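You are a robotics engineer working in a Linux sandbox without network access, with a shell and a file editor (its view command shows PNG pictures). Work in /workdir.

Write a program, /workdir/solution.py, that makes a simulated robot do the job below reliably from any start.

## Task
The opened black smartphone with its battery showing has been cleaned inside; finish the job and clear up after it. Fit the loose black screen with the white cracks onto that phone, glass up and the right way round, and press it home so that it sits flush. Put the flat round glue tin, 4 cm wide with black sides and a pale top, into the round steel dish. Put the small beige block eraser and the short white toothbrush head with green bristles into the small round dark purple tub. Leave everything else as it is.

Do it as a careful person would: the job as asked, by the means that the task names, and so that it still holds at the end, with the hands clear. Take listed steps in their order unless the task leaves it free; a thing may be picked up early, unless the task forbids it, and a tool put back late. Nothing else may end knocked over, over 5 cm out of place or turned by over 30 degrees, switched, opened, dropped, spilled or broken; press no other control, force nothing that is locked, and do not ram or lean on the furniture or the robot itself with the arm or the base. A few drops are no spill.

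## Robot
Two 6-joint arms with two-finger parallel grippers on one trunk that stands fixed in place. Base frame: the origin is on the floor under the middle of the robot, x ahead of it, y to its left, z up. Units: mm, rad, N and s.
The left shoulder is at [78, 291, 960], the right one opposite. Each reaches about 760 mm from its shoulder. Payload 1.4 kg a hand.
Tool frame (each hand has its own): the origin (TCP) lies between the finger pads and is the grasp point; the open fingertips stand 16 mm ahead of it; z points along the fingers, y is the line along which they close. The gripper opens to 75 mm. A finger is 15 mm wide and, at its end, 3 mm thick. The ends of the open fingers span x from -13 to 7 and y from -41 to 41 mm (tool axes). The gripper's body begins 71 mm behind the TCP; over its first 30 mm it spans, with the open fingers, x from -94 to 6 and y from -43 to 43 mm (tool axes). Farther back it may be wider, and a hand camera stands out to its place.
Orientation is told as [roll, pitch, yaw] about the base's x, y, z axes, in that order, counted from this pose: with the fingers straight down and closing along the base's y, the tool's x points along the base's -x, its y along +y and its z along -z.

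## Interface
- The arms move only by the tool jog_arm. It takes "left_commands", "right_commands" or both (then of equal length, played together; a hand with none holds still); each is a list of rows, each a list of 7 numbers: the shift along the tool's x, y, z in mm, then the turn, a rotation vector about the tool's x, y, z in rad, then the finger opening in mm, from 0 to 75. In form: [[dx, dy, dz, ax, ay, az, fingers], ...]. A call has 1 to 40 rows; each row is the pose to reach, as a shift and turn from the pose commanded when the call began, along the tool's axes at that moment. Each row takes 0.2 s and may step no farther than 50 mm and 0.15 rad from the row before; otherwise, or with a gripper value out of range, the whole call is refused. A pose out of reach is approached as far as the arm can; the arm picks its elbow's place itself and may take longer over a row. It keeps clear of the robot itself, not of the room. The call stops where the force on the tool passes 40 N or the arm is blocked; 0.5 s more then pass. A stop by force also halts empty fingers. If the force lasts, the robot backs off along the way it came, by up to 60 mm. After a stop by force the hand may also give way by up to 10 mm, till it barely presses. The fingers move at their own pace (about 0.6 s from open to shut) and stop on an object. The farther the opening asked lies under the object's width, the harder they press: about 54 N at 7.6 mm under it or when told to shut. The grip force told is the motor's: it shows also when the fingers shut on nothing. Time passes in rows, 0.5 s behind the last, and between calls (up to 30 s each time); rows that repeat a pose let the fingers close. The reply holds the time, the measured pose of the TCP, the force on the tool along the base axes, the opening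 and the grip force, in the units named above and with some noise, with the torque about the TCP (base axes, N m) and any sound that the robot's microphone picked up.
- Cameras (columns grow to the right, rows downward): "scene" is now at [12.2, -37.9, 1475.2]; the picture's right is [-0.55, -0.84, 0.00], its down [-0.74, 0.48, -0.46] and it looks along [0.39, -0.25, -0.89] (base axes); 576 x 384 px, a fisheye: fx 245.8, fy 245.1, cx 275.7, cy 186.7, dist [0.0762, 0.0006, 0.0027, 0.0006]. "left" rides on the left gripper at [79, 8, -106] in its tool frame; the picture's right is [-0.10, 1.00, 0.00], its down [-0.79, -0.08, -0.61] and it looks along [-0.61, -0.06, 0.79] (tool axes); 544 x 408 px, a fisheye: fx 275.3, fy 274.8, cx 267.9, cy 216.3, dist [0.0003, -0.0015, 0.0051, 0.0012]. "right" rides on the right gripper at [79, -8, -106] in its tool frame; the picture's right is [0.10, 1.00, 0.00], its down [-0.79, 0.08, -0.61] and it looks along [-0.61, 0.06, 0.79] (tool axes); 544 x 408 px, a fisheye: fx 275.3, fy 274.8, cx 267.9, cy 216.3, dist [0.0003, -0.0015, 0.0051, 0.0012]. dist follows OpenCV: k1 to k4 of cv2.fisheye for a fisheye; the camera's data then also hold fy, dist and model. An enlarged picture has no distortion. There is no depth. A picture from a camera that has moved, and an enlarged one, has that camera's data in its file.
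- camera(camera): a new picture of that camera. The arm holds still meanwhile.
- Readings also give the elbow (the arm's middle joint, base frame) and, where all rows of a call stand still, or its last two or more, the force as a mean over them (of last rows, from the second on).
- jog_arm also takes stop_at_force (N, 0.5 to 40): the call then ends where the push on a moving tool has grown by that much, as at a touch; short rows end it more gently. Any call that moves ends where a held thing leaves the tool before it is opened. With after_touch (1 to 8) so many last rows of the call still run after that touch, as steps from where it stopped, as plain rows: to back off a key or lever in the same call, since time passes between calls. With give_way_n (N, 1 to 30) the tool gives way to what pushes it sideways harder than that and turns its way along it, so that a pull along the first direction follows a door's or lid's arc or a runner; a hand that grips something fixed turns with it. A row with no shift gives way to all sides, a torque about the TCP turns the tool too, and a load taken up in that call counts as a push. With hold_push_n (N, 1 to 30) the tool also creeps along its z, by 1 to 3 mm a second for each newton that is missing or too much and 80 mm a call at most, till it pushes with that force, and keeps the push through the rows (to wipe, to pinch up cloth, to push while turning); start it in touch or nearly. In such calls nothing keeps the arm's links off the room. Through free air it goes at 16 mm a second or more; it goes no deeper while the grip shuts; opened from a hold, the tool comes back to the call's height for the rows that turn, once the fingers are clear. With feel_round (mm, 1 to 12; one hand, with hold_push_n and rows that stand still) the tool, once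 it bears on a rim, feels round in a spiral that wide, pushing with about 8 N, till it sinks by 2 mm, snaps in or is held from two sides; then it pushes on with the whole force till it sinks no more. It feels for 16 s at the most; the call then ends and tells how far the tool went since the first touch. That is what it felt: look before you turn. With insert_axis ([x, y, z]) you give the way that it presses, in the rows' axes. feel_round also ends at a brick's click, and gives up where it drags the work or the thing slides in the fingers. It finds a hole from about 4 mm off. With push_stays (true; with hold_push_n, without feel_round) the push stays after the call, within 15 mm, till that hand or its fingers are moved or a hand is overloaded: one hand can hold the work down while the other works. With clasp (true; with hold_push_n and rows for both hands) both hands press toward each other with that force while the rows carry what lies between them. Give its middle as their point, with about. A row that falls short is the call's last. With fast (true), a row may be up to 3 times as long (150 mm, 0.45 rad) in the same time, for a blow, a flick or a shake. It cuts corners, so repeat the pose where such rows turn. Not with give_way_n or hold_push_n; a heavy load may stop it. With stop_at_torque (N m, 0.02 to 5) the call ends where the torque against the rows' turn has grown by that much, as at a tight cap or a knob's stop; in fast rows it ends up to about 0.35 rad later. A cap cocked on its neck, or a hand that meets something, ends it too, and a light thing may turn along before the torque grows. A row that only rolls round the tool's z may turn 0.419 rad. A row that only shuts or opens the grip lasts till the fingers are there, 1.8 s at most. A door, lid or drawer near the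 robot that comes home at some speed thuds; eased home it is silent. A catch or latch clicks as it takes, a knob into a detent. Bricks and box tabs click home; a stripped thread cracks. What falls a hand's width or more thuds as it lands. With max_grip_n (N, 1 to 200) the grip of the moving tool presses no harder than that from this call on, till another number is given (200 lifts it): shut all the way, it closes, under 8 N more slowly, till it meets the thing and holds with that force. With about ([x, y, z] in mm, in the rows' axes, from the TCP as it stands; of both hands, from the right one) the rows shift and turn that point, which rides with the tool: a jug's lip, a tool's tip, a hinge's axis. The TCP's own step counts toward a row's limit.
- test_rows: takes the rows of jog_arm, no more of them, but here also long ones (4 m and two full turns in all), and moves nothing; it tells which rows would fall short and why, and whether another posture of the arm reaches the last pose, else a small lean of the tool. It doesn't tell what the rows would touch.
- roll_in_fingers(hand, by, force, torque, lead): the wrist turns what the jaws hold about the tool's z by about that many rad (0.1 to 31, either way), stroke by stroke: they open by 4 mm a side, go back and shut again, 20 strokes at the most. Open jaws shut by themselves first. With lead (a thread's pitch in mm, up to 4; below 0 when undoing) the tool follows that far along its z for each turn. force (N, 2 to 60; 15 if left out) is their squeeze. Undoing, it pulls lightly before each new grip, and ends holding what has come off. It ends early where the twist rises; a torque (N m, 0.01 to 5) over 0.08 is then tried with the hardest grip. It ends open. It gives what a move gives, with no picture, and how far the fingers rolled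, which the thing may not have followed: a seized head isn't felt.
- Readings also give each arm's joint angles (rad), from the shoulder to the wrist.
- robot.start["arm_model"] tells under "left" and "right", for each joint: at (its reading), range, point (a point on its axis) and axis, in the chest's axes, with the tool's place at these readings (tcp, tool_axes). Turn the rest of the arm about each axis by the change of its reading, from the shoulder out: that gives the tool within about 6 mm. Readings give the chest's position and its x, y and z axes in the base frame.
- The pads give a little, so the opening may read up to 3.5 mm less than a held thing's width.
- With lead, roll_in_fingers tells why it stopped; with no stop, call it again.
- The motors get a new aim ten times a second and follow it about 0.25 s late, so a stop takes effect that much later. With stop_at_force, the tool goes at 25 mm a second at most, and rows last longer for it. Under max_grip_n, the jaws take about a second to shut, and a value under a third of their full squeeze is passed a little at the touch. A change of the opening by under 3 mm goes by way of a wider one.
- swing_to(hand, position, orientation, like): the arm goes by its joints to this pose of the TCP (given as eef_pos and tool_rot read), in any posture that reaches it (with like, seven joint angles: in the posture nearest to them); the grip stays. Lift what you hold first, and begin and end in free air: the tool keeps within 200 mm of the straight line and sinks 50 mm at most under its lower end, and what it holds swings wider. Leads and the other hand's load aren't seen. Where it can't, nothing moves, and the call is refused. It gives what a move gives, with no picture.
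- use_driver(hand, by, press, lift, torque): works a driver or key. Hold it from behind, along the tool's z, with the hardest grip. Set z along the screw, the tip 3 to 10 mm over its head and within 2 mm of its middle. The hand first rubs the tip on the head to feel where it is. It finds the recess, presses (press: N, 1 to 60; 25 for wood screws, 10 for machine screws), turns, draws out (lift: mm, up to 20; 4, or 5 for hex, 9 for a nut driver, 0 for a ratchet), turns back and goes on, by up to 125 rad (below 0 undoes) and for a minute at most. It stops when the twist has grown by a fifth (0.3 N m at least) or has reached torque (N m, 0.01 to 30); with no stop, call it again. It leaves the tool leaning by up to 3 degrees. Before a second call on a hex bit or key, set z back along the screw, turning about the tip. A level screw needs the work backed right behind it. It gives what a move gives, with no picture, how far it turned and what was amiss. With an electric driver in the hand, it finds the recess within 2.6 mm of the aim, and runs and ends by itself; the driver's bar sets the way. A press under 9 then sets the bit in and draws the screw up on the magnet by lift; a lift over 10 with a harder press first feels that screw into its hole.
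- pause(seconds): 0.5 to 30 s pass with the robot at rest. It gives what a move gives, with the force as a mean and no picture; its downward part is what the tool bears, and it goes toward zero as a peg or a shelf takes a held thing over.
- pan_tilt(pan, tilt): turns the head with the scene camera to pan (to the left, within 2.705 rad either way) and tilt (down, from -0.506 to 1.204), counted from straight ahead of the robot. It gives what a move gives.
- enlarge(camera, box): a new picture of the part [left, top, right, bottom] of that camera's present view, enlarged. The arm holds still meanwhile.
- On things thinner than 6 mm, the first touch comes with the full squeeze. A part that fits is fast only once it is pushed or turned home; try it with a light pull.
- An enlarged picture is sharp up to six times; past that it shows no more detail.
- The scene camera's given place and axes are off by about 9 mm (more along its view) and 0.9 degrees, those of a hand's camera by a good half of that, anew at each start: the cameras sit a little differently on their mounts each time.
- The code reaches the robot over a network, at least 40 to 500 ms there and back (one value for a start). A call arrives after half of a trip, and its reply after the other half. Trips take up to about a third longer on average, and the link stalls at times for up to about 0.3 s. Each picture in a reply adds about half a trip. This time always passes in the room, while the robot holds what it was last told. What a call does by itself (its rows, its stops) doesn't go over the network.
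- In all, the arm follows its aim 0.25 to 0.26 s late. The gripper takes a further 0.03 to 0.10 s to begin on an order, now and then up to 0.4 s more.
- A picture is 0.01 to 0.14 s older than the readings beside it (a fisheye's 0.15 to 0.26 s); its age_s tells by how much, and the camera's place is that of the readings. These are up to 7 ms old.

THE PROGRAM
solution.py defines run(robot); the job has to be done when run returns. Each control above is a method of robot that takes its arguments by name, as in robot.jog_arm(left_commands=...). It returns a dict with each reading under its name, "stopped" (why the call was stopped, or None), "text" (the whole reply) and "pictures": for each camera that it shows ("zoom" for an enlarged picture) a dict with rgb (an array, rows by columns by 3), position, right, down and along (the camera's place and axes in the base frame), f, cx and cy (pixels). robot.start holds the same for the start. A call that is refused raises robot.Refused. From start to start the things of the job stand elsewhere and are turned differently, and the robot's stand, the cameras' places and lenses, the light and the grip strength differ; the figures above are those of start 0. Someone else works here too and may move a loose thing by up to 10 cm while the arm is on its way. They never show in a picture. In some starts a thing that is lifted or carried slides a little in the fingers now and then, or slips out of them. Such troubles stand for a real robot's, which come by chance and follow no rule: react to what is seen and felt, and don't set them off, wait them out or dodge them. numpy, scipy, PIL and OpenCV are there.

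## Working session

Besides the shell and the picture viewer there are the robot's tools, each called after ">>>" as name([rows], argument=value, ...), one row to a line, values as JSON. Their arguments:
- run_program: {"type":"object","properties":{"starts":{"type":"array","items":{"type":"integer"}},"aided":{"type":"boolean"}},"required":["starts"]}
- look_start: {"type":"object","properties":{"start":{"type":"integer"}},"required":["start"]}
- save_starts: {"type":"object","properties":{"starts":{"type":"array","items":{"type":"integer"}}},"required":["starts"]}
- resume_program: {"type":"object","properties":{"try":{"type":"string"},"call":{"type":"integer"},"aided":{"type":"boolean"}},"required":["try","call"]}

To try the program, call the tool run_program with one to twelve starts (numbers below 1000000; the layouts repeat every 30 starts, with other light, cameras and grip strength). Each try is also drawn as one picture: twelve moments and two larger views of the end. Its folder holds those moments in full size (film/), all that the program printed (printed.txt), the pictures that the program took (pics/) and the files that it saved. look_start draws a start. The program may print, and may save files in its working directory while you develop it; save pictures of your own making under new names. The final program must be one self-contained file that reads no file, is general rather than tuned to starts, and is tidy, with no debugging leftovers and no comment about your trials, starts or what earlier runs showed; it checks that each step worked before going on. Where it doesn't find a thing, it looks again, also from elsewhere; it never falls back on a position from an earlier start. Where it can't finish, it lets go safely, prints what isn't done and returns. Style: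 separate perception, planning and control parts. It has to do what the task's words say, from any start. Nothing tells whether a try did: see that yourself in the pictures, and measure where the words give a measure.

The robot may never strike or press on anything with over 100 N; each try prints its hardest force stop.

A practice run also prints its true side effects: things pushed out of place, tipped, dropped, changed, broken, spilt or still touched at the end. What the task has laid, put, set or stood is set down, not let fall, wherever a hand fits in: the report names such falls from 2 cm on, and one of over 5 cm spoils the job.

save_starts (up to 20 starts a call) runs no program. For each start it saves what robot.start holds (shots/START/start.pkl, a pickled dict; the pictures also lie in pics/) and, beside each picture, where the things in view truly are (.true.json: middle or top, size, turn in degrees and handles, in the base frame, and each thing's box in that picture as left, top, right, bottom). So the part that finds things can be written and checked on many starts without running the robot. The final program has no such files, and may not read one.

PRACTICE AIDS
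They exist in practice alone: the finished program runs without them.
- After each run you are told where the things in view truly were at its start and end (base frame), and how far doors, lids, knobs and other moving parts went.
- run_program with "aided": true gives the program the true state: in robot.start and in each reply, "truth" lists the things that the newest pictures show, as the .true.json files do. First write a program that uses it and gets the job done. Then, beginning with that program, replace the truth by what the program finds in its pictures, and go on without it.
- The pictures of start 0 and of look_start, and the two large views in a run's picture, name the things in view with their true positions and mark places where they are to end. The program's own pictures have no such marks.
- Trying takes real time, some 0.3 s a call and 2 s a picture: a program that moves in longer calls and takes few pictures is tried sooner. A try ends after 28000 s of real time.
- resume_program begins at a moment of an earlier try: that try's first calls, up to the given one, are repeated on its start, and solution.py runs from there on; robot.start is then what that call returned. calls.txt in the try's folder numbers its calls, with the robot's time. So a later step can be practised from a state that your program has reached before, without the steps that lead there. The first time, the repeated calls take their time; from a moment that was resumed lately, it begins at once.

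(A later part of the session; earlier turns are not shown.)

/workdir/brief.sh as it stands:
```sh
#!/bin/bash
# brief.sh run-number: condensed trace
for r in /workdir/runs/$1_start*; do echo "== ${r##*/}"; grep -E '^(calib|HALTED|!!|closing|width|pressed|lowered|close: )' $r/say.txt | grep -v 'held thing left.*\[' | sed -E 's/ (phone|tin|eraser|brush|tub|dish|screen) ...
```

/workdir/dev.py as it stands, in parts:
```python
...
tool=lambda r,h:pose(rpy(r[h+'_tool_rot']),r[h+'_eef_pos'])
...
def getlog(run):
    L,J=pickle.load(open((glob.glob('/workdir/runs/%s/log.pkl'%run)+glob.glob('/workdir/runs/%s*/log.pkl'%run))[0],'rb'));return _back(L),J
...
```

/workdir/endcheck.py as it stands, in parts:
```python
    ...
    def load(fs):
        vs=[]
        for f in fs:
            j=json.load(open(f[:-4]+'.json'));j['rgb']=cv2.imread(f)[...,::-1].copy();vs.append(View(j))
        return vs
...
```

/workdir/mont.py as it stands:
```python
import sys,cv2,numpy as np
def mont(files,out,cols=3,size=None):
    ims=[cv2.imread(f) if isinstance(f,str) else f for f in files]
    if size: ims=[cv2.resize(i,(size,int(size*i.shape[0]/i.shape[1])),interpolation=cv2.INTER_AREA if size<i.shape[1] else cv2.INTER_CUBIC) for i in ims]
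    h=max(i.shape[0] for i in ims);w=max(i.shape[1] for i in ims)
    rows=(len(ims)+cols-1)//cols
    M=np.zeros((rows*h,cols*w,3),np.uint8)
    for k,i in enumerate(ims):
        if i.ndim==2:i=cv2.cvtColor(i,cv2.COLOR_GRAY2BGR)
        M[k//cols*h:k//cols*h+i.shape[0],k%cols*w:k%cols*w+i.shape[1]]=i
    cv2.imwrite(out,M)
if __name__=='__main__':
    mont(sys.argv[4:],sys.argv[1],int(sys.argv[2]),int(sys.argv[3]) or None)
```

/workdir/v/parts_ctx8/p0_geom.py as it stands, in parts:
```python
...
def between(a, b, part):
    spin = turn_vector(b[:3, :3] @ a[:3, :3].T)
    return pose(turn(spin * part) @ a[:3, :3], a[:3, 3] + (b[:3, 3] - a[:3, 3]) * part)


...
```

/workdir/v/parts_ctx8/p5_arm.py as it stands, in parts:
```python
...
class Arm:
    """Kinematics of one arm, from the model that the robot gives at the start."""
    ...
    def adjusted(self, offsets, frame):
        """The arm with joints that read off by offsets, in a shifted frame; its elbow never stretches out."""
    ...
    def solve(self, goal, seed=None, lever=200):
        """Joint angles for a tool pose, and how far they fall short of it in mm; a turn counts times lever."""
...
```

>>> run_program(starts=[50,51,52,53,54,55,56,57,58,59])

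```text
start 50: the program ran to its end; ended at 338 s after 168 calls; force stops 0; side effects: none; picture: runs/039_start50/film.png
truly, at the start (base frame, mm): cracked phone middle [459.0, -44.0, 766.0], turned -93.0 degrees; UV glue tin middle [465.0, 95.0, 768.0], turned -90.0 degrees; screw dish top [658.0, 35.0, 784.0], turned -90.0 degrees; rubber eraser middle [581.0, -55.0, 773.0], turned -90.0 degrees; screw tub middle [377.0, 87.0, 780.0], turned 91.0 degrees; toothbrush head middle [523.0, 94.0, 769.0], turned -43.0 degrees; abrasive pad middle [408.0, -363.0, 767.0], turned -91.0 degrees; data plug middle [391.0, -331.0, 768.0], turned 165.0 degrees; tape wad middle [391.0, 292.0, 761.0], turned -90.0 degrees; backlight panel middle [476.0, 225.0, 761.0], turned -177.0 degrees; cracked screen middle [383.0, -40.0, 765.0], turned -92.0 degrees; glue crumb middle [397.0, -269.0, 764.0], turned -90.0 degrees; charging port flex middle [534.0, 116.0, 766.0], turned -118.0 degrees; back film middle [469.0, -346.0, 766.0], turned -90.0 degrees; flux syringe plunger middle [437.0, -290.0, 766.0], slid to 0.0 (shut 0.0, open 19.0); steel tweezers arm middle [463.0, -308.0, 767.0], turned to 3.0 degrees (shut 3.0, open 0.0)
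truly, at the end (base frame, mm): cracked phone middle [460.0, -44.0, 766.0], turned -93.0 degrees; UV glue tin middle [641.0, 25.0, 790.0], turned -105.0 degrees; screw dish top [658.0, 35.0, 784.0], turned -90.0 degrees; rubber eraser middle [381.0, 90.0, 772.0], turned -63.0 degrees; screw tub middle [377.0, 87.0, 780.0], turned 91.0 degrees; toothbrush head middle [374.0, 86.0, 783.0], turned -42.0 degrees; laminator lid middle [486.0, 452.0, 861.0], turned to -0.0 degrees (shut 0.0, open 100.0); tape wad middle [391.0, 292.0, 761.0], turned -90.0 degrees; contact strip middle [388.0, 279.0, 760.0], turned -90.0 degrees; contact strip middle [394.0, 277.0, 760.0], turned -90.0 degrees; data plug middle [391.0, -331.0, 768.0], turned 165.0 degrees; glue crumb middle [397.0, -269.0, 764.0], turned -90.0 degrees; abrasive pad middle [408.0, -363.0, 767.0], turned -91.0 degrees; flux syringe plunger middle [437.0, -290.0, 766.0], slid to 0.0 (shut 0.0, open 19.0); vacuum laminator middle [485.0, 452.0, 806.0], turned -90.0 degrees; steel spatula middle [408.0, -204.0, 765.0], turned 54.0 degrees
truly, parts that move: flux syringe plunger slides from 0 (shut) to 19 (open) mm: 0 at the start, 0 to 0 on the way, 0 at the end; steel tweezers arm turns from 3 (shut) to 0 (open) degrees: 3 at the start, 3 to 3 on the way, 3 at the end; laminator power switch turns from -12 (shut) to 12 (open) degrees: -12 at the start, -12 to -12 on the way, -12 at the end; laminator lid turns from 0 (shut) to 100 (open) degrees: -0 at the start, -0 to -0 on the way, -0 at the end; laminator start button slides from 0 (shut) to 2 (open) mm: -0 at the start, -0 to -0 on the way, -0 at the end; black tweezers arm turns from 3 (shut) to 0 (open) degrees: 3 at the start, 3 to 3 on the way, 3 at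 the end; glue syringe plunger slides from 0 (shut) to 19 (open) mm: 0 at the start, 0 to 0 on the way, 0 at the end
Starting over: the brush is not where it was
The job is done.

start 51: the program ran to its end; ended at 328 s after 151 calls; force stops 0; side effects: none; picture: runs/039_start51/film.png
truly, at the start (base frame, mm): cracked phone middle [409.0, -44.0, 766.0], turned -93.0 degrees; UV glue tin middle [415.0, 95.0, 768.0], turned -90.0 degrees; screw dish top [608.0, 35.0, 784.0], turned -90.0 degrees; rubber eraser middle [531.0, -55.0, 773.0], turned -90.0 degrees; screw tub middle [336.0, 94.0, 781.0], turned -21.0 degrees; toothbrush head middle [473.0, 94.0, 769.0], turned -43.0 degrees; cracked screen middle [333.0, -40.0, 765.0], turned -92.0 degrees; tape wad middle [341.0, 292.0, 761.0], turned -90.0 degrees; backlight panel middle [426.0, 225.0, 761.0], turned -177.0 degrees; phone battery middle [408.0, -54.0, 766.0], turned -93.0 degrees; steel spatula middle [358.0, -204.0, 765.0], turned 54.0 degrees; black tweezers arm middle [396.0, -199.0, 767.0], turned to 3.0 degrees (shut 3.0, open 0.0); black tweezers middle [403.0, -195.0, 764.0], turned 29.0 degrees; glue syringe plunger middle [417.0, -207.0, 766.0], slid to 0.0 (shut 0.0, open 19.0); glue syringe middle [449.0, -189.0, 766.0], turned -150.0 degrees; laminator power switch middle [297.0, 425.0, 809.0], turned to -12.0 degrees (shut -12.0, open 12.0)
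truly, at the end (base frame, mm): cracked phone middle [410.0, -44.0, 766.0], turned -94.0 degrees; UV glue tin middle [589.0, 41.0, 790.0], turned -155.0 degrees; screw dish top [608.0, 35.0, 784.0], turned -90.0 degrees; rubber eraser middle [337.0, 93.0, 773.0], turned -64.0 degrees; screw tub middle [336.0, 94.0, 781.0], turned -21.0 degrees; toothbrush head middle [338.0, 95.0, 790.0], turned -36.0 degrees; laminator lid middle [436.0, 452.0, 861.0], turned to -0.0 degrees (shut 0.0, open 100.0); tape wad middle [341.0, 292.0, 761.0], turned -90.0 degrees; contact strip middle [338.0, 279.0, 760.0], turned -90.0 degrees; contact strip middle [343.0, 277.0, 760.0], turned -90.0 degrees; spray pump middle [635.0, 277.0, 924.0], slid to -0.0 (shut 0.0, open 6.0); vacuum laminator middle [435.0, 452.0, 806.0], turned -90.0 degrees; data plug middle [341.0, -330.0, 768.0], turned 165.0 degrees; glue crumb middle [347.0, -269.0, 764.0], turned -90.0 degrees; abrasive pad middle [358.0, -363.0, 767.0], turned -91.0 degrees; backlight panel middle [426.0, 225.0, 761.0], turned -177.0 degrees
truly, parts that move: black tweezers arm turns from 3 (shut) to 0 (open) degrees: 3 at the start, 3 to 3 on the way, 3 at the end; glue syringe plunger slides from 0 (shut) to 19 (open) mm: 0 at the start, 0 to 0 on the way, 0 at the end; laminator power switch turns from -12 (shut) to 12 (open) degrees: -12 at the start, -12 to -12 on the way, -12 at the end; flux syringe plunger slides from 0 (shut) to 19 (open) mm: 0 at the start, 0 to 0 on the way, 0 at the end; laminator lid turns from 0 (shut) to 100 (open) degrees: -0 at the start, -0 to -0 on the way, -0 at the end; laminator start button slides from 0 (shut) to 2 (open) mm: -0 at the start, -0 to -0 on the way, -0 at the end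; spray pump slides from 0 (shut) to 6 (open) mm: -0 at the start, -0 to -0 on the way, -0 at the end; steel tweezers arm turns from 3 (shut) to 0 (open) degrees: 3 at the start, 3 to 3 on the way, 3 at the end
The job is done.

start 52: the program ran to its end; ended at 288 s after 157 calls; force stops 0; side effects: none; picture: runs/039_start52/film.png
truly, at the start (base frame, mm): cracked phone middle [459.0, -44.0, 766.0], turned -93.0 degrees; UV glue tin middle [465.0, 95.0, 768.0], turned -90.0 degrees; screw dish top [658.0, 35.0, 784.0], turned -90.0 degrees; rubber eraser middle [581.0, -55.0, 773.0], turned -90.0 degrees; screw tub middle [386.0, 97.0, 781.0], turned 155.0 degrees; toothbrush head middle [523.0, 94.0, 769.0], turned -43.0 degrees; steel spatula middle [408.0, -204.0, 765.0], turned 54.0 degrees; cracked screen middle [383.0, -40.0, 765.0], turned -92.0 degrees; black tweezers arm middle [446.0, -199.0, 767.0], turned to 3.0 degrees (shut 3.0, open 0.0); black tweezers middle [453.0, -195.0, 764.0], turned 29.0 degrees; glue crumb middle [397.0, -269.0, 764.0], turned -90.0 degrees; glue syringe plunger middle [467.0, -208.0, 766.0], slid to 0.0 (shut 0.0, open 19.0); phone battery middle [458.0, -54.0, 766.0], turned -93.0 degrees; tape wad middle [391.0, 292.0, 761.0], turned -90.0 degrees; glue syringe middle [499.0, -189.0, 766.0], turned -150.0 degrees; flux syringe plunger middle [437.0, -290.0, 766.0], slid to 0.0 (shut 0.0, open 19.0)
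truly, at the end (base frame, mm): cracked phone middle [459.0, -44.0, 766.0], turned -93.0 degrees; UV glue tin middle [641.0, 41.0, 790.0], turned -156.0 degrees; screw dish top [658.0, 35.0, 784.0], turned -90.0 degrees; rubber eraser middle [385.0, 95.0, 773.0], turned -64.0 degrees; screw tub middle [386.0, 97.0, 781.0], turned 155.0 degrees; toothbrush head middle [389.0, 101.0, 790.0], turned -32.0 degrees; laminator lid middle [486.0, 452.0, 861.0], turned to -0.0 degrees (shut 0.0, open 100.0); data plug middle [391.0, -331.0, 768.0], turned 165.0 degrees; glue crumb middle [397.0, -269.0, 764.0], turned -90.0 degrees; abrasive pad middle [408.0, -363.0, 767.0], turned -91.0 degrees; flux syringe plunger middle [437.0, -290.0, 766.0], slid to 0.0 (shut 0.0, open 19.0); steel spatula middle [408.0, -204.0, 765.0], turned 54.0 degrees; tape wad middle [391.0, 292.0, 761.0], turned -90.0 degrees; steel tweezers arm middle [463.0, -308.0, 767.0], turned to 3.0 degrees (shut 3.0, open 0.0); contact strip middle [388.0, 279.0, 760.0], turned -90.0 degrees; contact strip middle [394.0, 277.0, 760.0], turned -90.0 degrees
truly, parts that move: black tweezers arm turns from 3 (shut) to 0 (open) degrees: 3 at the start, 3 to 3 on the way, 3 at the end; glue syringe plunger slides from 0 (shut) to 19 (open) mm: 0 at the start, 0 to 0 on the way, 0 at the end; flux syringe plunger slides from 0 (shut) to 19 (open) mm: 0 at the start, 0 to 0 on the way, 0 at the end; laminator power switch turns from -12 (shut) to 12 (open) degrees: -12 at the start, -12 to -12 on the way, -12 at the end; laminator lid turns from 0 (shut) to 100 (open) degrees: -0 at the start, -0 to -0 on the way, -0 at the end; laminator start button slides from 0 (shut) to 2 (open) mm: -0 at the start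, -0 to -0 on the way, -0 at the end; steel tweezers arm turns from 3 (shut) to 0 (open) degrees: 3 at the start, 3 to 3 on the way, 3 at the end
The job is done.

start 53: the program ran to its end; ended at 314 s after 164 calls; force stops 0; side effects: none; picture: runs/039_start53/film.png
truly, at the start (base frame, mm): cracked phone middle [409.0, -44.0, 766.0], turned -93.0 degrees; UV glue tin middle [415.0, 95.0, 768.0], turned -90.0 degrees; screw dish top [608.0, 35.0, 784.0], turned -90.0 degrees; rubber eraser middle [531.0, -55.0, 773.0], turned -90.0 degrees; screw tub middle [340.0, 99.0, 780.0], turned -90.0 degrees; toothbrush head middle [473.0, 94.0, 769.0], turned -43.0 degrees; cracked screen middle [333.0, -40.0, 765.0], turned -92.0 degrees; steel spatula middle [358.0, -204.0, 765.0], turned 54.0 degrees; black tweezers arm middle [396.0, -199.0, 767.0], turned to 3.0 degrees (shut 3.0, open 0.0); black tweezers middle [403.0, -195.0, 764.0], turned 29.0 degrees; phone battery middle [408.0, -54.0, 766.0], turned -93.0 degrees; glue syringe plunger middle [417.0, -208.0, 766.0], slid to 0.0 (shut 0.0, open 19.0); glue syringe middle [449.0, -189.0, 766.0], turned -150.0 degrees; glue crumb middle [347.0, -269.0, 764.0], turned -90.0 degrees; steel spudger middle [442.0, -230.0, 766.0], turned 23.0 degrees; flux syringe plunger middle [387.0, -290.0, 766.0], slid to 0.0 (shut 0.0, open 19.0)
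truly, at the end (base frame, mm): cracked phone middle [410.0, -44.0, 766.0], turned -93.0 degrees; UV glue tin middle [593.0, 39.0, 790.0], turned -160.0 degrees; screw dish top [608.0, 35.0, 784.0], turned -90.0 degrees; rubber eraser middle [341.0, 97.0, 773.0], turned -63.0 degrees; screw tub middle [340.0, 99.0, 780.0], turned -90.0 degrees; toothbrush head middle [337.0, 105.0, 784.0], turned -42.0 degrees; laminator lid middle [436.0, 452.0, 861.0], turned to -0.0 degrees (shut 0.0, open 100.0); data plug middle [341.0, -331.0, 768.0], turned 165.0 degrees; tape wad middle [341.0, 292.0, 761.0], turned -90.0 degrees; contact strip middle [338.0, 279.0, 760.0], turned -90.0 degrees; contact strip middle [344.0, 277.0, 760.0], turned -90.0 degrees; glue crumb middle [347.0, -269.0, 764.0], turned -90.0 degrees; spray pump middle [635.0, 277.0, 924.0], slid to -0.0 (shut 0.0, open 6.0); abrasive pad middle [358.0, -363.0, 767.0], turned -91.0 degrees; vacuum laminator middle [435.0, 452.0, 806.0], turned -90.0 degrees; flux syringe plunger middle [387.0, -290.0, 766.0], slid to 0.0 (shut 0.0, open 19.0)
truly, parts that move: black tweezers arm turns from 3 (shut) to 0 (open) degrees: 3 at the start, 3 to 3 on the way, 3 at the end; glue syringe plunger slides from 0 (shut) to 19 (open) mm: 0 at the start, 0 to 0 on the way, 0 at the end; flux syringe plunger slides from 0 (shut) to 19 (open) mm: 0 at the start, 0 to 0 on the way, 0 at the end; laminator lid turns from 0 (shut) to 100 (open) degrees: -0 at the start, -0 to -0 on the way, -0 at the end; laminator power switch turns from -12 (shut) to 12 (open) degrees: -12 at the start, -12 to -12 on the way, -12 at the end; laminator start button slides from 0 (shut) to 2 (open) mm: -0 at the start, -0 to -0 on the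 way, -0 at the end; spray pump slides from 0 (shut) to 6 (open) mm: -0 at the start, -0 to -0 on the way, -0 at the end; steel tweezers arm turns from 3 (shut) to 0 (open) degrees: 3 at the start, 3 to 3 on the way, 3 at the end
Starting over: the brush has moved
The job is done.

start 54: the program ran to its end; ended at 275 s after 146 calls; force stops 0; side effects: none; picture: runs/039_start54/film.png
truly, at the start (base frame, mm): cracked phone middle [459.0, 6.0, 766.0], turned -93.0 degrees; UV glue tin middle [465.0, 145.0, 768.0], turned -90.0 degrees; screw dish top [658.0, 85.0, 784.0], turned -90.0 degrees; rubber eraser middle [581.0, -5.0, 773.0], turned -90.0 degrees; screw tub middle [390.0, 149.0, 780.0], turned -90.0 degrees; toothbrush head middle [523.0, 144.0, 769.0], turned -43.0 degrees; cracked screen middle [383.0, 10.0, 765.0], turned -92.0 degrees; abrasive pad middle [408.0, -313.0, 767.0], turned -91.0 degrees; data plug middle [391.0, -281.0, 768.0], turned 165.0 degrees; tape wad middle [391.0, 342.0, 761.0], turned -90.0 degrees; back film middle [469.0, -296.0, 766.0], turned -90.0 degrees; backlight panel middle [476.0, 275.0, 761.0], turned -177.0 degrees; phone battery middle [458.0, -4.0, 766.0], turned -93.0 degrees; charging port flex middle [534.0, 166.0, 766.0], turned -118.0 degrees; steel tweezers arm middle [463.0, -258.0, 767.0], turned to 3.0 degrees (shut 3.0, open 0.0); steel tweezers middle [469.0, -256.0, 764.0], turned 16.0 degrees
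truly, at the end (base frame, mm): cracked phone middle [460.0, 6.0, 766.0], turned -93.0 degrees; UV glue tin middle [638.0, 89.0, 790.0], turned -145.0 degrees; screw dish top [658.0, 85.0, 784.0], turned -90.0 degrees; rubber eraser middle [390.0, 150.0, 773.0], turned -101.0 degrees; screw tub middle [390.0, 149.0, 780.0], turned -90.0 degrees; toothbrush head middle [388.0, 154.0, 784.0], turned -33.0 degrees; laminator lid middle [486.0, 502.0, 861.0], turned to -0.0 degrees (shut 0.0, open 100.0); contact strip middle [388.0, 329.0, 760.0], turned -90.0 degrees; tape wad middle [391.0, 342.0, 761.0], turned -90.0 degrees; contact strip middle [394.0, 327.0, 760.0], turned -90.0 degrees; data plug middle [391.0, -281.0, 768.0], turned 165.0 degrees; abrasive pad middle [408.0, -313.0, 767.0], turned -91.0 degrees; glue crumb middle [397.0, -219.0, 764.0], turned -90.0 degrees; film tab middle [447.0, 236.0, 760.0], turned -90.0 degrees; flux syringe plunger middle [437.0, -240.0, 766.0], slid to 0.0 (shut 0.0, open 19.0)
truly, parts that move: steel tweezers arm turns from 3 (shut) to 0 (open) degrees: 3 at the start, 3 to 3 on the way, 3 at the end; flux syringe plunger slides from 0 (shut) to 19 (open) mm: 0 at the start, 0 to 0 on the way, 0 at the end; laminator power switch turns from -12 (shut) to 12 (open) degrees: -12 at the start, -12 to -12 on the way, -12 at the end; laminator lid turns from 0 (shut) to 100 (open) degrees: -0 at the start, -0 to -0 on the way, -0 at the end; laminator start button slides from 0 (shut) to 2 (open) mm: -0 at the start, -0 to -0 on the way, -0 at the end; black tweezers arm turns from 3 (shut) to 0 (open) degrees: 3 at the start, 3 to 3 on the way, 3 at the end; glue syringe plunger slides from 0 (shut) to 19 (open) mm: 0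 at the start, 0 to 0 on the way, 0 at the end
The job is done.

start 55: the program ran to its end; ended at 290 s after 152 calls; force stops 0; side effects: none; picture: runs/039_start55/film.png
truly, at the start (base frame, mm): cracked phone middle [409.0, 6.0, 766.0], turned -93.0 degrees; UV glue tin middle [415.0, 145.0, 768.0], turned -90.0 degrees; screw dish top [608.0, 85.0, 784.0], turned -90.0 degrees; rubber eraser middle [531.0, -5.0, 773.0], turned -90.0 degrees; screw tub middle [340.0, 149.0, 780.0], turned -90.0 degrees; toothbrush head middle [473.0, 144.0, 769.0], turned -43.0 degrees; cracked screen middle [333.0, 10.0, 765.0], turned -92.0 degrees; tape wad middle [341.0, 342.0, 761.0], turned -90.0 degrees; backlight panel middle [426.0, 275.0, 761.0], turned -177.0 degrees; steel spatula middle [358.0, -154.0, 765.0], turned 54.0 degrees; black tweezers arm middle [396.0, -149.0, 767.0], turned to 3.0 degrees (shut 3.0, open 0.0); black tweezers middle [403.0, -145.0, 764.0], turned 29.0 degrees; phone battery middle [408.0, -4.0, 766.0], turned -93.0 degrees; glue crumb middle [347.0, -219.0, 764.0], turned -90.0 degrees; charging port flex middle [484.0, 166.0, 766.0], turned -118.0 degrees; glue syringe plunger middle [417.0, -157.0, 766.0], slid to 0.0 (shut 0.0, open 19.0)
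truly, at the end (base frame, mm): cracked phone middle [410.0, 7.0, 766.0], turned -93.0 degrees; UV glue tin middle [588.0, 89.0, 790.0], turned -157.0 degrees; screw dish top [608.0, 85.0, 784.0], turned -90.0 degrees; rubber eraser middle [331.0, 153.0, 773.0], turned -87.0 degrees; screw tub middle [340.0, 149.0, 780.0], turned -90.0 degrees; toothbrush head middle [340.0, 157.0, 785.0], turned -41.0 degrees; laminator lid middle [436.0, 502.0, 861.0], turned to -0.0 degrees (shut 0.0, open 100.0); data plug middle [341.0, -280.0, 768.0], turned 165.0 degrees; abrasive pad middle [358.0, -313.0, 767.0], turned -91.0 degrees; contact strip middle [338.0, 329.0, 760.0], turned -90.0 degrees; contact strip middle [343.0, 327.0, 760.0], turned -90.0 degrees; tape wad middle [341.0, 342.0, 761.0], turned -90.0 degrees; spray pump middle [635.0, 327.0, 924.0], slid to -0.0 (shut 0.0, open 6.0); glue crumb middle [347.0, -219.0, 764.0], turned -90.0 degrees; flux syringe plunger middle [387.0, -240.0, 766.0], slid to 0.0 (shut 0.0, open 19.0); steel tweezers arm middle [413.0, -258.0, 767.0], turned to 3.0 degrees (shut 3.0, open 0.0)
truly, parts that move: black tweezers arm turns from 3 (shut) to 0 (open) degrees: 3 at the start, 3 to 3 on the way, 3 at the end; glue syringe plunger slides from 0 (shut) to 19 (open) mm: 0 at the start, 0 to 0 on the way, 0 at the end; flux syringe plunger slides from 0 (shut) to 19 (open) mm: 0 at the start, 0 to 0 on the way, 0 at the end; laminator lid turns from 0 (shut) to 100 (open) degrees: -0 at the start, -0 to -0 on the way, -0 at the end; laminator power switch turns from -12 (shut) to 12 (open) degrees: -12 at the start, -12 to -12 on the way, -12 at the end; spray pump slides from 0 (shut) to 6 (open) mm: -0 at the start, -0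 to -0 on the way, -0 at the end; laminator start button slides from 0 (shut) to 2 (open) mm: -0 at the start, -0 to -0 on the way, -0 at the end; steel tweezers arm turns from 3 (shut) to 0 (open) degrees: 3 at the start, 3 to 3 on the way, 3 at the end
The job is done.

start 56: the program ran to its end; ended at 291 s after 149 calls; force stops 0; side effects: none; picture: runs/039_start56/film.png
truly, at the start (base frame, mm): cracked phone middle [409.0, -44.0, 766.0], turned -93.0 degrees; UV glue tin middle [415.0, 95.0, 768.0], turned -90.0 degrees; screw dish top [608.0, 35.0, 784.0], turned -90.0 degrees; rubber eraser middle [531.0, -55.0, 773.0], turned -90.0 degrees; screw tub middle [340.0, 99.0, 780.0], turned -90.0 degrees; toothbrush head middle [473.0, 94.0, 769.0], turned -43.0 degrees; backlight panel middle [426.0, 225.0, 761.0], turned -177.0 degrees; tape wad middle [341.0, 292.0, 761.0], turned -90.0 degrees; cracked screen middle [333.0, -40.0, 765.0], turned -92.0 degrees; charging port flex middle [484.0, 116.0, 766.0], turned -118.0 degrees; abrasive pad middle [358.0, -363.0, 767.0], turned -91.0 degrees; data plug middle [341.0, -330.0, 768.0], turned 165.0 degrees; phone battery middle [408.0, -54.0, 766.0], turned -93.0 degrees; round pry pick middle [513.0, 38.0, 764.0], turned -90.0 degrees; camera bezel middle [497.0, 4.0, 764.0], turned -90.0 degrees; back film middle [419.0, -346.0, 766.0], turned -90.0 degrees
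truly, at the end (base frame, mm): cracked phone middle [409.0, -44.0, 766.0], turned -93.0 degrees; UV glue tin middle [585.0, 43.0, 790.0], turned -157.0 degrees; screw dish top [608.0, 35.0, 784.0], turned -90.0 degrees; rubber eraser middle [340.0, 98.0, 773.0], turned -62.0 degrees; screw tub middle [340.0, 99.0, 780.0], turned -90.0 degrees; toothbrush head middle [336.0, 106.0, 784.0], turned -39.0 degrees; laminator lid middle [436.0, 452.0, 861.0], turned to -0.0 degrees (shut 0.0, open 100.0); data plug middle [341.0, -330.0, 768.0], turned 165.0 degrees; glue crumb middle [347.0, -269.0, 764.0], turned -90.0 degrees; abrasive pad middle [358.0, -363.0, 767.0], turned -91.0 degrees; flux syringe plunger middle [387.0, -290.0, 766.0], slid to 0.0 (shut 0.0, open 19.0); steel tweezers arm middle [413.0, -308.0, 767.0], turned to 3.0 degrees (shut 3.0, open 0.0); steel spatula middle [358.0, -204.0, 765.0], turned 54.0 degrees; flux syringe middle [424.0, -279.0, 766.0], turned -164.0 degrees; steel tweezers middle [419.0, -306.0, 764.0], turned 16.0 degrees; back film middle [419.0, -346.0, 766.0], turned -90.0 degrees
truly, parts that move: flux syringe plunger slides from 0 (shut) to 19 (open) mm: 0 at the start, 0 to 0 on the way, 0 at the end; steel tweezers arm turns from 3 (shut) to 0 (open) degrees: 3 at the start, 3 to 3 on the way, 3 at the end; laminator lid turns from 0 (shut) to 100 (open) degrees: -0 at the start, -0 to -0 on the way, -0 at the end; laminator power switch turns from -12 (shut) to 12 (open) degrees: -12 at the start, -12 to -12 on the way, -12 at the end; laminator start button slides from 0 (shut) to 2 (open) mm: -0 at the start, -0 to -0 on the way, -0 at the end; black tweezers arm turns from 3 (shut) to 0 (open) degrees: 3 at the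 start, 3 to 3 on the way, 3 at the end; glue syringe plunger slides from 0 (shut) to 19 (open) mm: 0 at the start, 0 to 0 on the way, 0 at the end
The job is done.

start 57: the program ran to its end; ended at 324 s after 173 calls; force stops 0; side effects: none; picture: runs/039_start57/film.png
truly, at the start (base frame, mm): cracked phone middle [459.0, 6.0, 766.0], turned -93.0 degrees; UV glue tin middle [465.0, 145.0, 768.0], turned -90.0 degrees; screw dish top [658.0, 85.0, 784.0], turned -90.0 degrees; rubber eraser middle [581.0, -5.0, 773.0], turned -90.0 degrees; screw tub middle [390.0, 149.0, 780.0], turned -90.0 degrees; toothbrush head middle [523.0, 144.0, 769.0], turned -43.0 degrees; tape wad middle [391.0, 342.0, 761.0], turned -90.0 degrees; backlight panel middle [476.0, 275.0, 761.0], turned -177.0 degrees; charging port flex middle [534.0, 166.0, 766.0], turned -118.0 degrees; laminator power switch middle [347.0, 475.0, 809.0], turned to -12.0 degrees (shut -12.0, open 12.0); data plug middle [391.0, -280.0, 768.0], turned 165.0 degrees; abrasive pad middle [408.0, -313.0, 767.0], turned -91.0 degrees; cracked screen middle [383.0, 10.0, 765.0], turned -92.0 degrees; flux syringe plunger middle [437.0, -240.0, 766.0], slid to 0.0 (shut 0.0, open 19.0); back film middle [469.0, -296.0, 766.0], turned -90.0 degrees; steel tweezers arm middle [463.0, -258.0, 767.0], turned to 3.0 degrees (shut 3.0, open 0.0)
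truly, at the end (base frame, mm): cracked phone middle [459.0, 6.0, 766.0], turned -93.0 degrees; UV glue tin middle [651.0, 82.0, 790.0], turned -161.0 degrees; screw dish top [658.0, 85.0, 784.0], turned -90.0 degrees; rubber eraser middle [383.0, 153.0, 773.0], turned -85.0 degrees; screw tub middle [390.0, 149.0, 780.0], turned -90.0 degrees; toothbrush head middle [392.0, 154.0, 785.0], turned -34.0 degrees; data plug middle [391.0, -280.0, 768.0], turned 165.0 degrees; abrasive pad middle [408.0, -313.0, 767.0], turned -91.0 degrees; laminator lid middle [486.0, 502.0, 861.0], turned to -0.0 degrees (shut 0.0, open 100.0); glue crumb middle [397.0, -219.0, 764.0], turned -90.0 degrees; contact strip middle [388.0, 329.0, 760.0], turned -90.0 degrees; flux syringe plunger middle [437.0, -240.0, 766.0], slid to 0.0 (shut 0.0, open 19.0); contact strip middle [393.0, 327.0, 760.0], turned -90.0 degrees; tape wad middle [391.0, 342.0, 761.0], turned -90.0 degrees; steel tweezers arm middle [463.0, -258.0, 767.0], turned to 3.0 degrees (shut 3.0, open 0.0); steel tweezers middle [469.0, -256.0, 764.0], turned 16.0 degrees
truly, parts that move: laminator power switch turns from -12 (shut) to 12 (open) degrees: -12 at the start, -12 to -12 on the way, -12 at the end; flux syringe plunger slides from 0 (shut) to 19 (open) mm: 0 at the start, 0 to 0 on the way, 0 at the end; steel tweezers arm turns from 3 (shut) to 0 (open) degrees: 3 at the start, 3 to 3 on the way, 3 at the end; laminator lid turns from 0 (shut) to 100 (open) degrees: -0 at the start, -0 to -0 on the way, -0 at the end; laminator start button slides from 0 (shut) to 2 (open) mm: -0 at the start, -0 to -0 on the way, -0 at the end; black tweezers arm turns from 3 (shut) to 0 (open) degrees: 3 at the start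, 3 to 3 on the way, 3 at the end; glue syringe plunger slides from 0 (shut) to 19 (open) mm: 0 at the start, 0 to 0 on the way, 0 at the end
Could not draw back: out of reach
Starting over: the tin has moved
The job is done.

start 58: the program ran to its end; ended at 318 s after 153 calls; force stops 0; side effects: none; picture: runs/039_start58/film.png
truly, at the start (base frame, mm): cracked phone middle [409.0, 6.0, 766.0], turned -93.0 degrees; UV glue tin middle [415.0, 145.0, 768.0], turned -90.0 degrees; screw dish top [608.0, 85.0, 784.0], turned -90.0 degrees; rubber eraser middle [531.0, -5.0, 773.0], turned -90.0 degrees; screw tub middle [340.0, 149.0, 780.0], turned -90.0 degrees; toothbrush head middle [473.0, 144.0, 769.0], turned -43.0 degrees; tape wad middle [341.0, 342.0, 761.0], turned -90.0 degrees; backlight panel middle [426.0, 275.0, 761.0], turned -177.0 degrees; charging port flex middle [484.0, 166.0, 766.0], turned -118.0 degrees; laminator power switch middle [297.0, 475.0, 809.0], turned to -12.0 degrees (shut -12.0, open 12.0); laminator lid middle [436.0, 502.0, 861.0], turned to -0.0 degrees (shut 0.0, open 100.0); steel spatula middle [358.0, -154.0, 765.0], turned 54.0 degrees; cracked screen middle [333.0, 10.0, 765.0], turned -92.0 degrees; black tweezers arm middle [396.0, -149.0, 767.0], turned to 3.0 degrees (shut 3.0, open 0.0); black tweezers middle [403.0, -145.0, 764.0], turned 29.0 degrees; spray pump middle [635.0, 327.0, 924.0], slid to -0.0 (shut 0.0, open 6.0)
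truly, at the end (base frame, mm): cracked phone middle [409.0, 6.0, 766.0], turned -93.0 degrees; UV glue tin middle [588.0, 90.0, 790.0], turned -156.0 degrees; screw dish top [608.0, 85.0, 784.0], turned -90.0 degrees; rubber eraser middle [342.0, 147.0, 773.0], turned -89.0 degrees; screw tub middle [341.0, 148.0, 780.0], turned -90.0 degrees; toothbrush head middle [339.0, 151.0, 783.0], turned -37.0 degrees; laminator lid middle [436.0, 502.0, 861.0], turned to -0.0 degrees (shut 0.0, open 100.0); data plug middle [341.0, -281.0, 768.0], turned 165.0 degrees; contact strip middle [338.0, 329.0, 760.0], turned -90.0 degrees; contact strip middle [344.0, 327.0, 760.0], turned -90.0 degrees; tape wad middle [341.0, 342.0, 761.0], turned -90.0 degrees; abrasive pad middle [358.0, -313.0, 767.0], turned -91.0 degrees; spray pump middle [635.0, 327.0, 924.0], slid to -0.0 (shut 0.0, open 6.0); glue crumb middle [347.0, -219.0, 764.0], turned -90.0 degrees; flux syringe plunger middle [387.0, -240.0, 766.0], slid to 0.0 (shut 0.0, open 19.0); film tab middle [397.0, 236.0, 760.0], turned -90.0 degrees
truly, parts that move: laminator power switch turns from -12 (shut) to 12 (open) degrees: -12 at the start, -12 to -12 on the way, -12 at the end; laminator lid turns from 0 (shut) to 100 (open) degrees: -0 at the start, -0 to -0 on the way, -0 at the end; black tweezers arm turns from 3 (shut) to 0 (open) degrees: 3 at the start, 3 to 3 on the way, 3 at the end; spray pump slides from 0 (shut) to 6 (open) mm: -0 at the start, -0 to -0 on the way, -0 at the end; glue syringe plunger slides from 0 (shut) to 19 (open) mm: 0 at the start, 0 to 0 on the way, 0 at the end; flux syringe plunger slides from 0 (shut) to 19 (open) mm: 0 at the start, 0 to 0 on the way, 0 at the end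; laminator start button slides from 0 (shut) to 2 (open) mm: -0 at the start, -0 to -0 on the way, -0 at the end; steel tweezers arm turns from 3 (shut) to 0 (open) degrees: 3 at the start, 3 to 3 on the way, 3 at the end
The job is done.

start 59: the program ran to its end; ended at 332 s after 165 calls; force stops 0; side effects: none; picture: runs/039_start59/film.png
truly, at the start (base frame, mm): cracked phone middle [409.0, 6.0, 766.0], turned -93.0 degrees; UV glue tin middle [415.0, 145.0, 768.0], turned -90.0 degrees; screw dish top [608.0, 85.0, 784.0], turned -90.0 degrees; rubber eraser middle [531.0, -5.0, 773.0], turned -90.0 degrees; screw tub middle [340.0, 149.0, 780.0], turned -90.0 degrees; toothbrush head middle [473.0, 144.0, 769.0], turned -43.0 degrees; tape wad middle [341.0, 342.0, 761.0], turned -90.0 degrees; backlight panel middle [426.0, 275.0, 761.0], turned -177.0 degrees; cracked screen middle [333.0, 10.0, 765.0], turned -92.0 degrees; steel spatula middle [358.0, -154.0, 765.0], turned 54.0 degrees; phone battery middle [408.0, -4.0, 766.0], turned -93.0 degrees; laminator power switch middle [297.0, 475.0, 809.0], turned to -12.0 degrees (shut -12.0, open 12.0); black tweezers arm middle [396.0, -149.0, 767.0], turned to 3.0 degrees (shut 3.0, open 0.0); black tweezers middle [403.0, -145.0, 764.0], turned 29.0 degrees; charging port flex middle [484.0, 166.0, 766.0], turned -118.0 degrees; glue crumb middle [347.0, -219.0, 764.0], turned -90.0 degrees
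truly, at the end (base frame, mm): cracked phone middle [411.0, 6.0, 766.0], turned -93.0 degrees; UV glue tin middle [587.0, 88.0, 790.0], turned -157.0 degrees; screw dish top [608.0, 85.0, 784.0], turned -90.0 degrees; rubber eraser middle [328.0, 155.0, 773.0], turned -107.0 degrees; screw tub middle [340.0, 149.0, 780.0], turned -90.0 degrees; toothbrush head middle [339.0, 155.0, 784.0], turned -42.0 degrees; laminator lid middle [436.0, 502.0, 861.0], turned to -0.0 degrees (shut 0.0, open 100.0); data plug middle [341.0, -280.0, 768.0], turned 165.0 degrees; abrasive pad middle [358.0, -313.0, 767.0], turned -91.0 degrees; contact strip middle [338.0, 329.0, 760.0], turned -90.0 degrees; contact strip middle [343.0, 327.0, 760.0], turned -90.0 degrees; tape wad middle [341.0, 342.0, 761.0], turned -90.0 degrees; spray pump middle [635.0, 327.0, 924.0], slid to -0.0 (shut 0.0, open 6.0); glue crumb middle [347.0, -219.0, 764.0], turned -90.0 degrees; flux syringe plunger middle [387.0, -240.0, 766.0], slid to 0.0 (shut 0.0, open 19.0); steel tweezers arm middle [413.0, -258.0, 767.0], turned to 3.0 degrees (shut 3.0, open 0.0)
truly, parts that move: laminator power switch turns from -12 (shut) to 12 (open) degrees: -12 at the start, -12 to -12 on the way, -12 at the end; black tweezers arm turns from 3 (shut) to 0 (open) degrees: 3 at the start, 3 to 3 on the way, 3 at the end; glue syringe plunger slides from 0 (shut) to 19 (open) mm: 0 at the start, 0 to 0 on the way, 0 at the end; flux syringe plunger slides from 0 (shut) to 19 (open) mm: 0 at the start, 0 to 0 on the way, 0 at the end; laminator lid turns from 0 (shut) to 100 (open) degrees: -0 at the start, -0 to -0 on the way, -0 at the end; spray pump slides from 0 (shut) to 6 (open) mm: -0 at the start,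 -0 to -0 on the way, -0 at the end; laminator start button slides from 0 (shut) to 2 (open) mm: -0 at the start, -0 to -0 on the way, -0 at the end; steel tweezers arm turns from 3 (shut) to 0 (open) degrees: 3 at the start, 3 to 3 on the way, 3 at the end
Starting over: the brush has moved
The job is done.
```

```bash
cd /workdir && ./brief.sh 039; grep -h "slow settle" runs/039*/say.txt; python3 endcheck.py 039
```

```text
== 039_start50
calib 0.92|calib 0.92|closing at [1. 1.2 3.5] |width 69.4| ['heard: snap']|pressed 1|width 40.6 |lowered [-1.8 -0.7 -0.8]|width 25.9 |lowered [-1.1 -0.2 -0.5]|HALTED the brush is not where it was|width 12.2 |lowered [0.3 0.4 0. ]|
== 039_start51
calib 0.92|calib 0.9|closing at [1. 1.5 3.2] |width 69.1| ['heard: snap']|pressed 1|width 40.9 |lowered [0.3 -0.4 0.6]|width 25.9 |lowered [-1.2 -0.9 -1.8]|width 8.8 |lowered [-0. 0.9 -1.2]|
== 039_start52
calib 0.9|calib 0.9|closing at [1.3 1.7 3.3] |width 69.1|pressed 0| ['heard: snap']|pressed 1|width 40.7 |lowered [-0.8 -0.6 -0.1]|width 25.9 |lowered [2. 0.1 2.5]|width 9.4 |lowered [-1.4 0.3 -1.2]|
== 039_start53
calib 0.9|calib 0.9|closing at [1.1 1. 3.5] |width 69.4| ['heard: snap']|pressed 1|width 41.0 |lowered [-5.5 0.6 -1.2]|width 26.1 |lowered [-0.1 -1.1 -1.2]|HALTED the brush has moved|width 9.4 |lowered [0.7 0.9 -0.7]|
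== 039_start54
calib 0.91|calib 0.91|closing at [1.8 -0.7 3.5] |width 69.4| ['heard: snap']|pressed 1|width 40.8 |lowered [-1.3 0.1 -0.6]|width 24.1 |lowered [0.9 -0.1 0.5]|width 9.2 |lowered [1.2 -0.4 0.5]|
== 039_start55
calib 0.89|calib 0.92|closing at [0.9 -1.6 3.7] |width 69.4| ['heard: snap']|pressed 1|width 40.6 |lowered [-0.3 0.2 -0.8]|width 26.9 |lowered [2.1 0. 0.8]|width 8.7 |lowered [1.1 0.3 -0.4]|
== 039_start56
calib 0.92|calib 0.9|closing at [0.6 1.1 3.8] |width 69.1| ['heard: snap']|pressed 1|width 40.9 |lowered [0.7 0.7 -1. ]|width 25.9 |lowered [-0.2 -0.1 -0.8]|width 5.2 |lowered [0.7 0.4 0.8]|
== 039_start57
calib 0.91|calib 0.88|closing at [1.8 1.5 4.3] |width 69.0| ['heard: snap']|pressed 1|HALTED the tin has moved|width 40.8 |lowered [2. 0.9 -0.3]|width 26.9 |lowered [0.3 -0.6 1.8]|width 5.3 |lowered [0.7 -0.1 0.4]|
== 039_start58
calib 0.9|calib 0.91|closing at [1.5 -2.2 4.1] |width 69.3| ['heard: snap']|pressed 1|width 40.6 |lowered [-1.3 0.8 -1.8]|width 27.6 |lowered [-1. -0.5 -2.5]|width 9.4 |lowered [-1.1 -0. 0.1]|
== 039_start59
calib 0.92|calib 0.92|closing at [1. -0.3 4.2] |width 69.4| ['heard: snap']|pressed 1|width 40.6 |lowered [0.1 -0.5 -1.5]|width 22.1 |lowered [1. 1. -0.2]|HALTED the brush has moved|width 9.3 |lowered [0.2 0.1 -0.7]|
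slow settle 2 [1.6 2.1 3.3]
slow settle 2 [0.4 1.5 3.5]
slow settle 2 [2.  1.7 3.7]
slow settle 2 [3.8 0.2 2. ]
```

View /workdir/v/m.png

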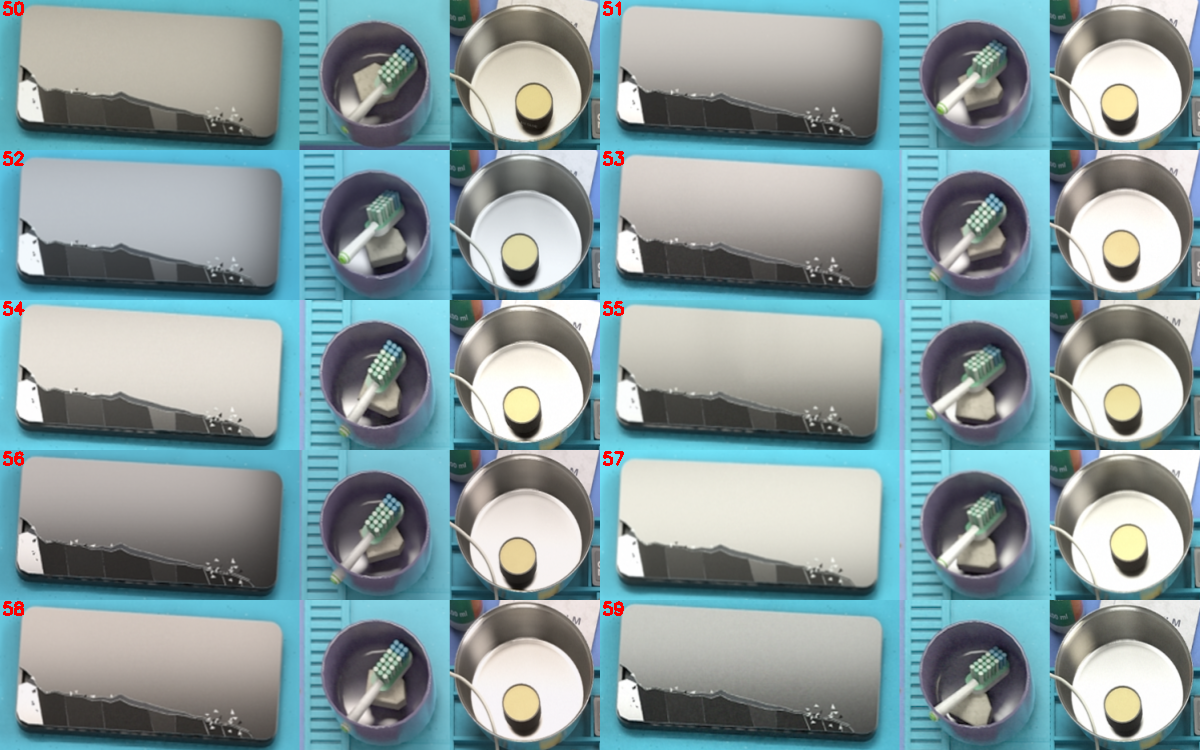

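```bash
cd /workdir && cat > b.py <<'EOF'
from dev import *
import os
for st in sorted(int(x) for x in os.listdir('shots') if x.isdigit()):
    start=pickle.load(open('shots/%d/start.pkl'%st,'rb'))
    o=[]
    for h in ('left','right'):
        a=Arm(start,h).adjusted(np.zeros(6),np.eye(4));T=tool(start,h);q=np.array(start[h+'_joint angles'])[a.used]
        G=T.copy();G[0,3]=min(G[0,3],200);worst=0;qq=q
        for p in np.linspace(0,1,8):
            qq,sh=a.solve(between(T,G,p),qq);worst=max(worst,sh)
        o.append('%s %s q %s short %.0f'%(h[0],T[:3,3].round(),q.round(1),worst))
    print(st,*o)
EOF
python3 b.py; grep -l "Could not" runs/*/printed.txt; head -5 runs/039_start57/calls.txt; python3 - <<'EOF'
import sys;sys.path.insert(0,'/workdir')
from dev import *
L,J=getlog('039_start57')
for j in J[:8]: print(j[0],j[6][:3,3].round(),j[2].round(2))
EOF
```

```text
0 l [290. 168. 986.] q [0.5 0.1 1.7 1.3 1.6 0.5] short 0 r [ 270. -445.  985.] q [-0.5  0.1  1.7  1.3  1.6 -0.5] short 0
1 l [301. 141. 987.] q [0.5 0.2 1.6 1.4 1.6 0.5] short 0 r [ 304. -136.  986.] q [0.5 0.2 1.5 1.4 1.6 0.5] short 0
2 l [286. 172. 986.] q [0.4 0.1 1.7 1.3 1.6 0.4] short 0 r [ 262.  -86. 1027.] q [0.7 0.2 1.4 1.5 1.6 0.7] short 0
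3 l [295. 157. 986.] q [0.5 0.2 1.6 1.4 1.6 0.5] short 0 r [ 273. -448. 1008.] q [-0.5  0.1  1.6  1.4  1.6 -0.5] short 0
4 l [263.  78. 986.] q [0.7 0.2 1.6 1.4 1.6 0.7] short 0 r [ 297. -150.  986.] q [0.5 0.2 1.6 1.4 1.6 0.5] short 0
5 l [291. 163. 986.] q [0.5 0.1 1.7 1.3 1.6 0.5] short 0 r [264. -73. 986.] q [0.7 0.2 1.5 1.4 1.6 0.7] short 0
6 l [309. 127. 988.] q [0.5 0.2 1.5 1.4 1.6 0.5] short 0 r [ 311. -124.  987.] q [0.5 0.3 1.5 1.4 1.6 0.5] short 0
7 l [309. 128. 987.] q [0.5 0.3 1.5 1.4 1.6 0.5] short 0 r [ 301. -141.  987.] q [0.5 0.2 1.6 1.4 1.6 0.5] short 0
8 l [335. 210. 987.] q [0.3 0.2 1.6 1.4 1.6 0.3] short 0 r [ 303. -137.  986.] q [0.5 0.2 1.6 1.4 1.6 0.5] short 0
9 l [309. 125. 987.] q [0.5 0.3 1.5 1.4 1.6 0.5] short 0 r [ 310. -121.  987.] q [0.5 0.3 1.5 1.4 1.6 0.5] short 0
10 l [311. 120. 987.] q [0.5 0.3 1.5 1.4 1.6 0.5] short 0 r [ 296. -151.  987.] q [0.5 0.2 1.6 1.4 1.6 0.5] short 0
11 l [ 253.  102. 1009.] q [0.7 0.1 1.6 1.4 1.6 0.7] short 0 r [ 265.  -83. 1028.] q [0.7 0.2 1.4 1.5 1.6 0.7] short 0
12 l [302. 142. 987.] q [0.5 0.2 1.6 1.4 1.6 0.5] short 0 r [ 316. -108.  987.] q [0.6 0.3 1.4 1.4 1.6 0.6] short 0
13 l [300. 143. 986.] q [0.5 0.2 1.6 1.4 1.6 0.5] short 0 r [ 302. -139.  986.] q [0.5 0.2 1.6 1.4 1.6 0.5] short 0
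14 l [288. 168. 986.] q [0.4 0.1 1.7 1.3 1.6 0.4] short 0 r [ 297. -360. 1015.] q [-0.4 -0.   1.7  1.4  1.2 -0.6] short 1
15 l [ 286.  172. 1026.] q [0.4 0.1 1.5 1.5 1.6 0.4] short 0 r [262. -81. 986.] q [0.7 0.2 1.6 1.4 1.6 0.7] short 0
16 l [297. 151. 986.] q [0.5 0.2 1.6 1.4 1.6 0.5] short 0 r [ 304. -138.  986.] q [0.5 0.2 1.6 1.4 1.6 0.5] short 0
17 l [300. 144. 986.] q [0.5 0.2 1.6 1.4 1.6 0.5] short 0 r [ 312. -121.  987.] q [0.5 0.3 1.5 1.4 1.6 0.5] short 0
18 l [308. 126. 987.] q [0.5 0.3 1.5 1.4 1.6 0.5] short 0 r [ 270. -445.  987.] q [-0.5  0.1  1.7  1.3  1.6 -0.5] short 0
19 l [308. 132. 986.] q [0.5 0.2 1.5 1.4 1.6 0.5] short 0 r [ 251. -106. 1025.] q [0.7 0.1 1.5 1.5 1.6 0.7] short 0
20 l [309. 129. 987.] q [0.5 0.3 1.5 1.4 1.6 0.5] short 0 r [ 267. -443.  985.] q [-0.5  0.1  1.7  1.3  1.6 -0.5] short 0
21 l [306. 132. 987.] q [0.5 0.2 1.5 1.4 1.6 0.5] short 0 r [ 216. -493.  988.] q [-0.8  0.   1.8  1.3  1.6 -0.8] short 0
22 l [310. 124. 986.] q [0.5 0.3 1.5 1.4 1.6 0.5] short 0 r [ 254.  -99. 1020.] q [0.7 0.2 1.5 1.5 1.6 0.7] short 0
23 l [332. 212. 986.] q [0.3 0.2 1.6 1.4 1.6 0.3] short 0 r [ 312. -113.  986.] q [0.6 0.3 1.4 1.4 1.6 0.6] short 0
24 l [315. 239. 986.] q [0.2 0.1 1.7 1.3 1.6 0.2] short 0 r [ 285. -425. 1004.] q [-0.4  0.1  1.6  1.4  1.6 -0.4] short 0
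25 l [ 278.  183. 1013.] q [0.4 0.1 1.6 1.4 1.6 0.4] short 0 r [ 362. -469.  991.] q [-0.5  0.4  1.2  1.4  1.6 -0.4] short 0
26 l [303. 135. 986.] q [0.5 0.2 1.5 1.4 1.6 0.5] short 0 r [ 215. -492.  984.] q [-0.8  0.   1.8  1.3  1.6 -0.8] short 0
27 l [ 323.  228. 1031.] q [0.2 0.2 1.4 1.5 1.6 0.2] short 3 r [ 264.  -71. 1008.] q [0.7 0.2 1.4 1.4 1.6 0.7] short 0
28 l [292. 165. 988.] q [0.5 0.1 1.7 1.3 1.6 0.5] short 0 r [266. -68. 987.] q [0.8 0.3 1.5 1.4 1.6 0.8] short 0
29 l [ 289.  165. 1032.] q [0.5 0.1 1.5 1.5 1.6 0.5] short 0 r [ 364. -471.  986.] q [-0.5  0.4  1.3  1.4  1.6 -0.5] short 0
runs/039_start57/printed.txt
1 2.8 s jog_arm
2 8.0 s jog_arm
3 9.6 s jog_arm
4 9.7 s enlarge
5 11.3 s jog_arm
left [201. 220. 988.] [ 0.4  -0.29  2.04  1.37  1.56  0.4 ]
left [ 300.  302. 1176.] [-0.01 -0.36  1.4   1.35  1.57 -0.01]
left [ 300.  302. 1176.] [-0.   -0.36  1.4   1.35  1.57 -0.01]
left [ 300.  302. 1176.] [-0.01 -0.36  1.4   1.35  1.57 -0.01]
right [ 299. -301. 1178.] [-0.   -0.36  1.4   1.35  1.58  0.01]
right [ 299. -301. 1178.] [-0.   -0.36  1.4   1.35  1.58  0.01]
right [ 299. -301. 1178.] [-0.   -0.36  1.4   1.35  1.58  0.01]
left [398. 138. 932.] [0.43 0.59 1.25 1.31 1.57 0.16]
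```

>>> look_start(start=57)

```text
clock: 0.0
left_eef_pos: [327.3, 220.3, 986.7]
left_tool_rot: [-0.005, -0.003, -0.002]
left_ft_force: [-0.2, -0.7, -0.1]
left_wrist_torque: [-0.01, -0.04, 0.04]
left_width: 75.0
left_grasp_force: 0.0
left_joint angles: [0.248, 0.182, 0.0, 1.599, 1.354, 1.566, 0.246]
left_elbow: [125.9, 283.1, 1220.1]
right_eef_pos: [376.8, -325.9, 1080.4]
right_tool_rot: [0.363, -0.588, 0.059]
right_ft_force: [-1.1, 2.2, 3.7]
right_wrist_torque: [-0.07, 0.03, -0.01]
right_width: 74.6
right_grasp_force: 0.0
right_joint angles: [-0.314, -0.023, 0.0, 1.522, 1.216, 1.025, -0.363]
right_elbow: [72.9, -304.0, 1223.9]
chest position: [0.1, -0.2, 960.1]
chest axes: [[1.0, 0.0, 0.0001], [0.0, 1.0, 0.0], [-0.0001, 0.0, 1.0]]
head pan, tilt: [0.609, 0.672]
pictures: runs/040_start57/pics/000_scene.png, runs/040_start57/pics/000_right.png, runs/040_start57/pics/000_left.png
```

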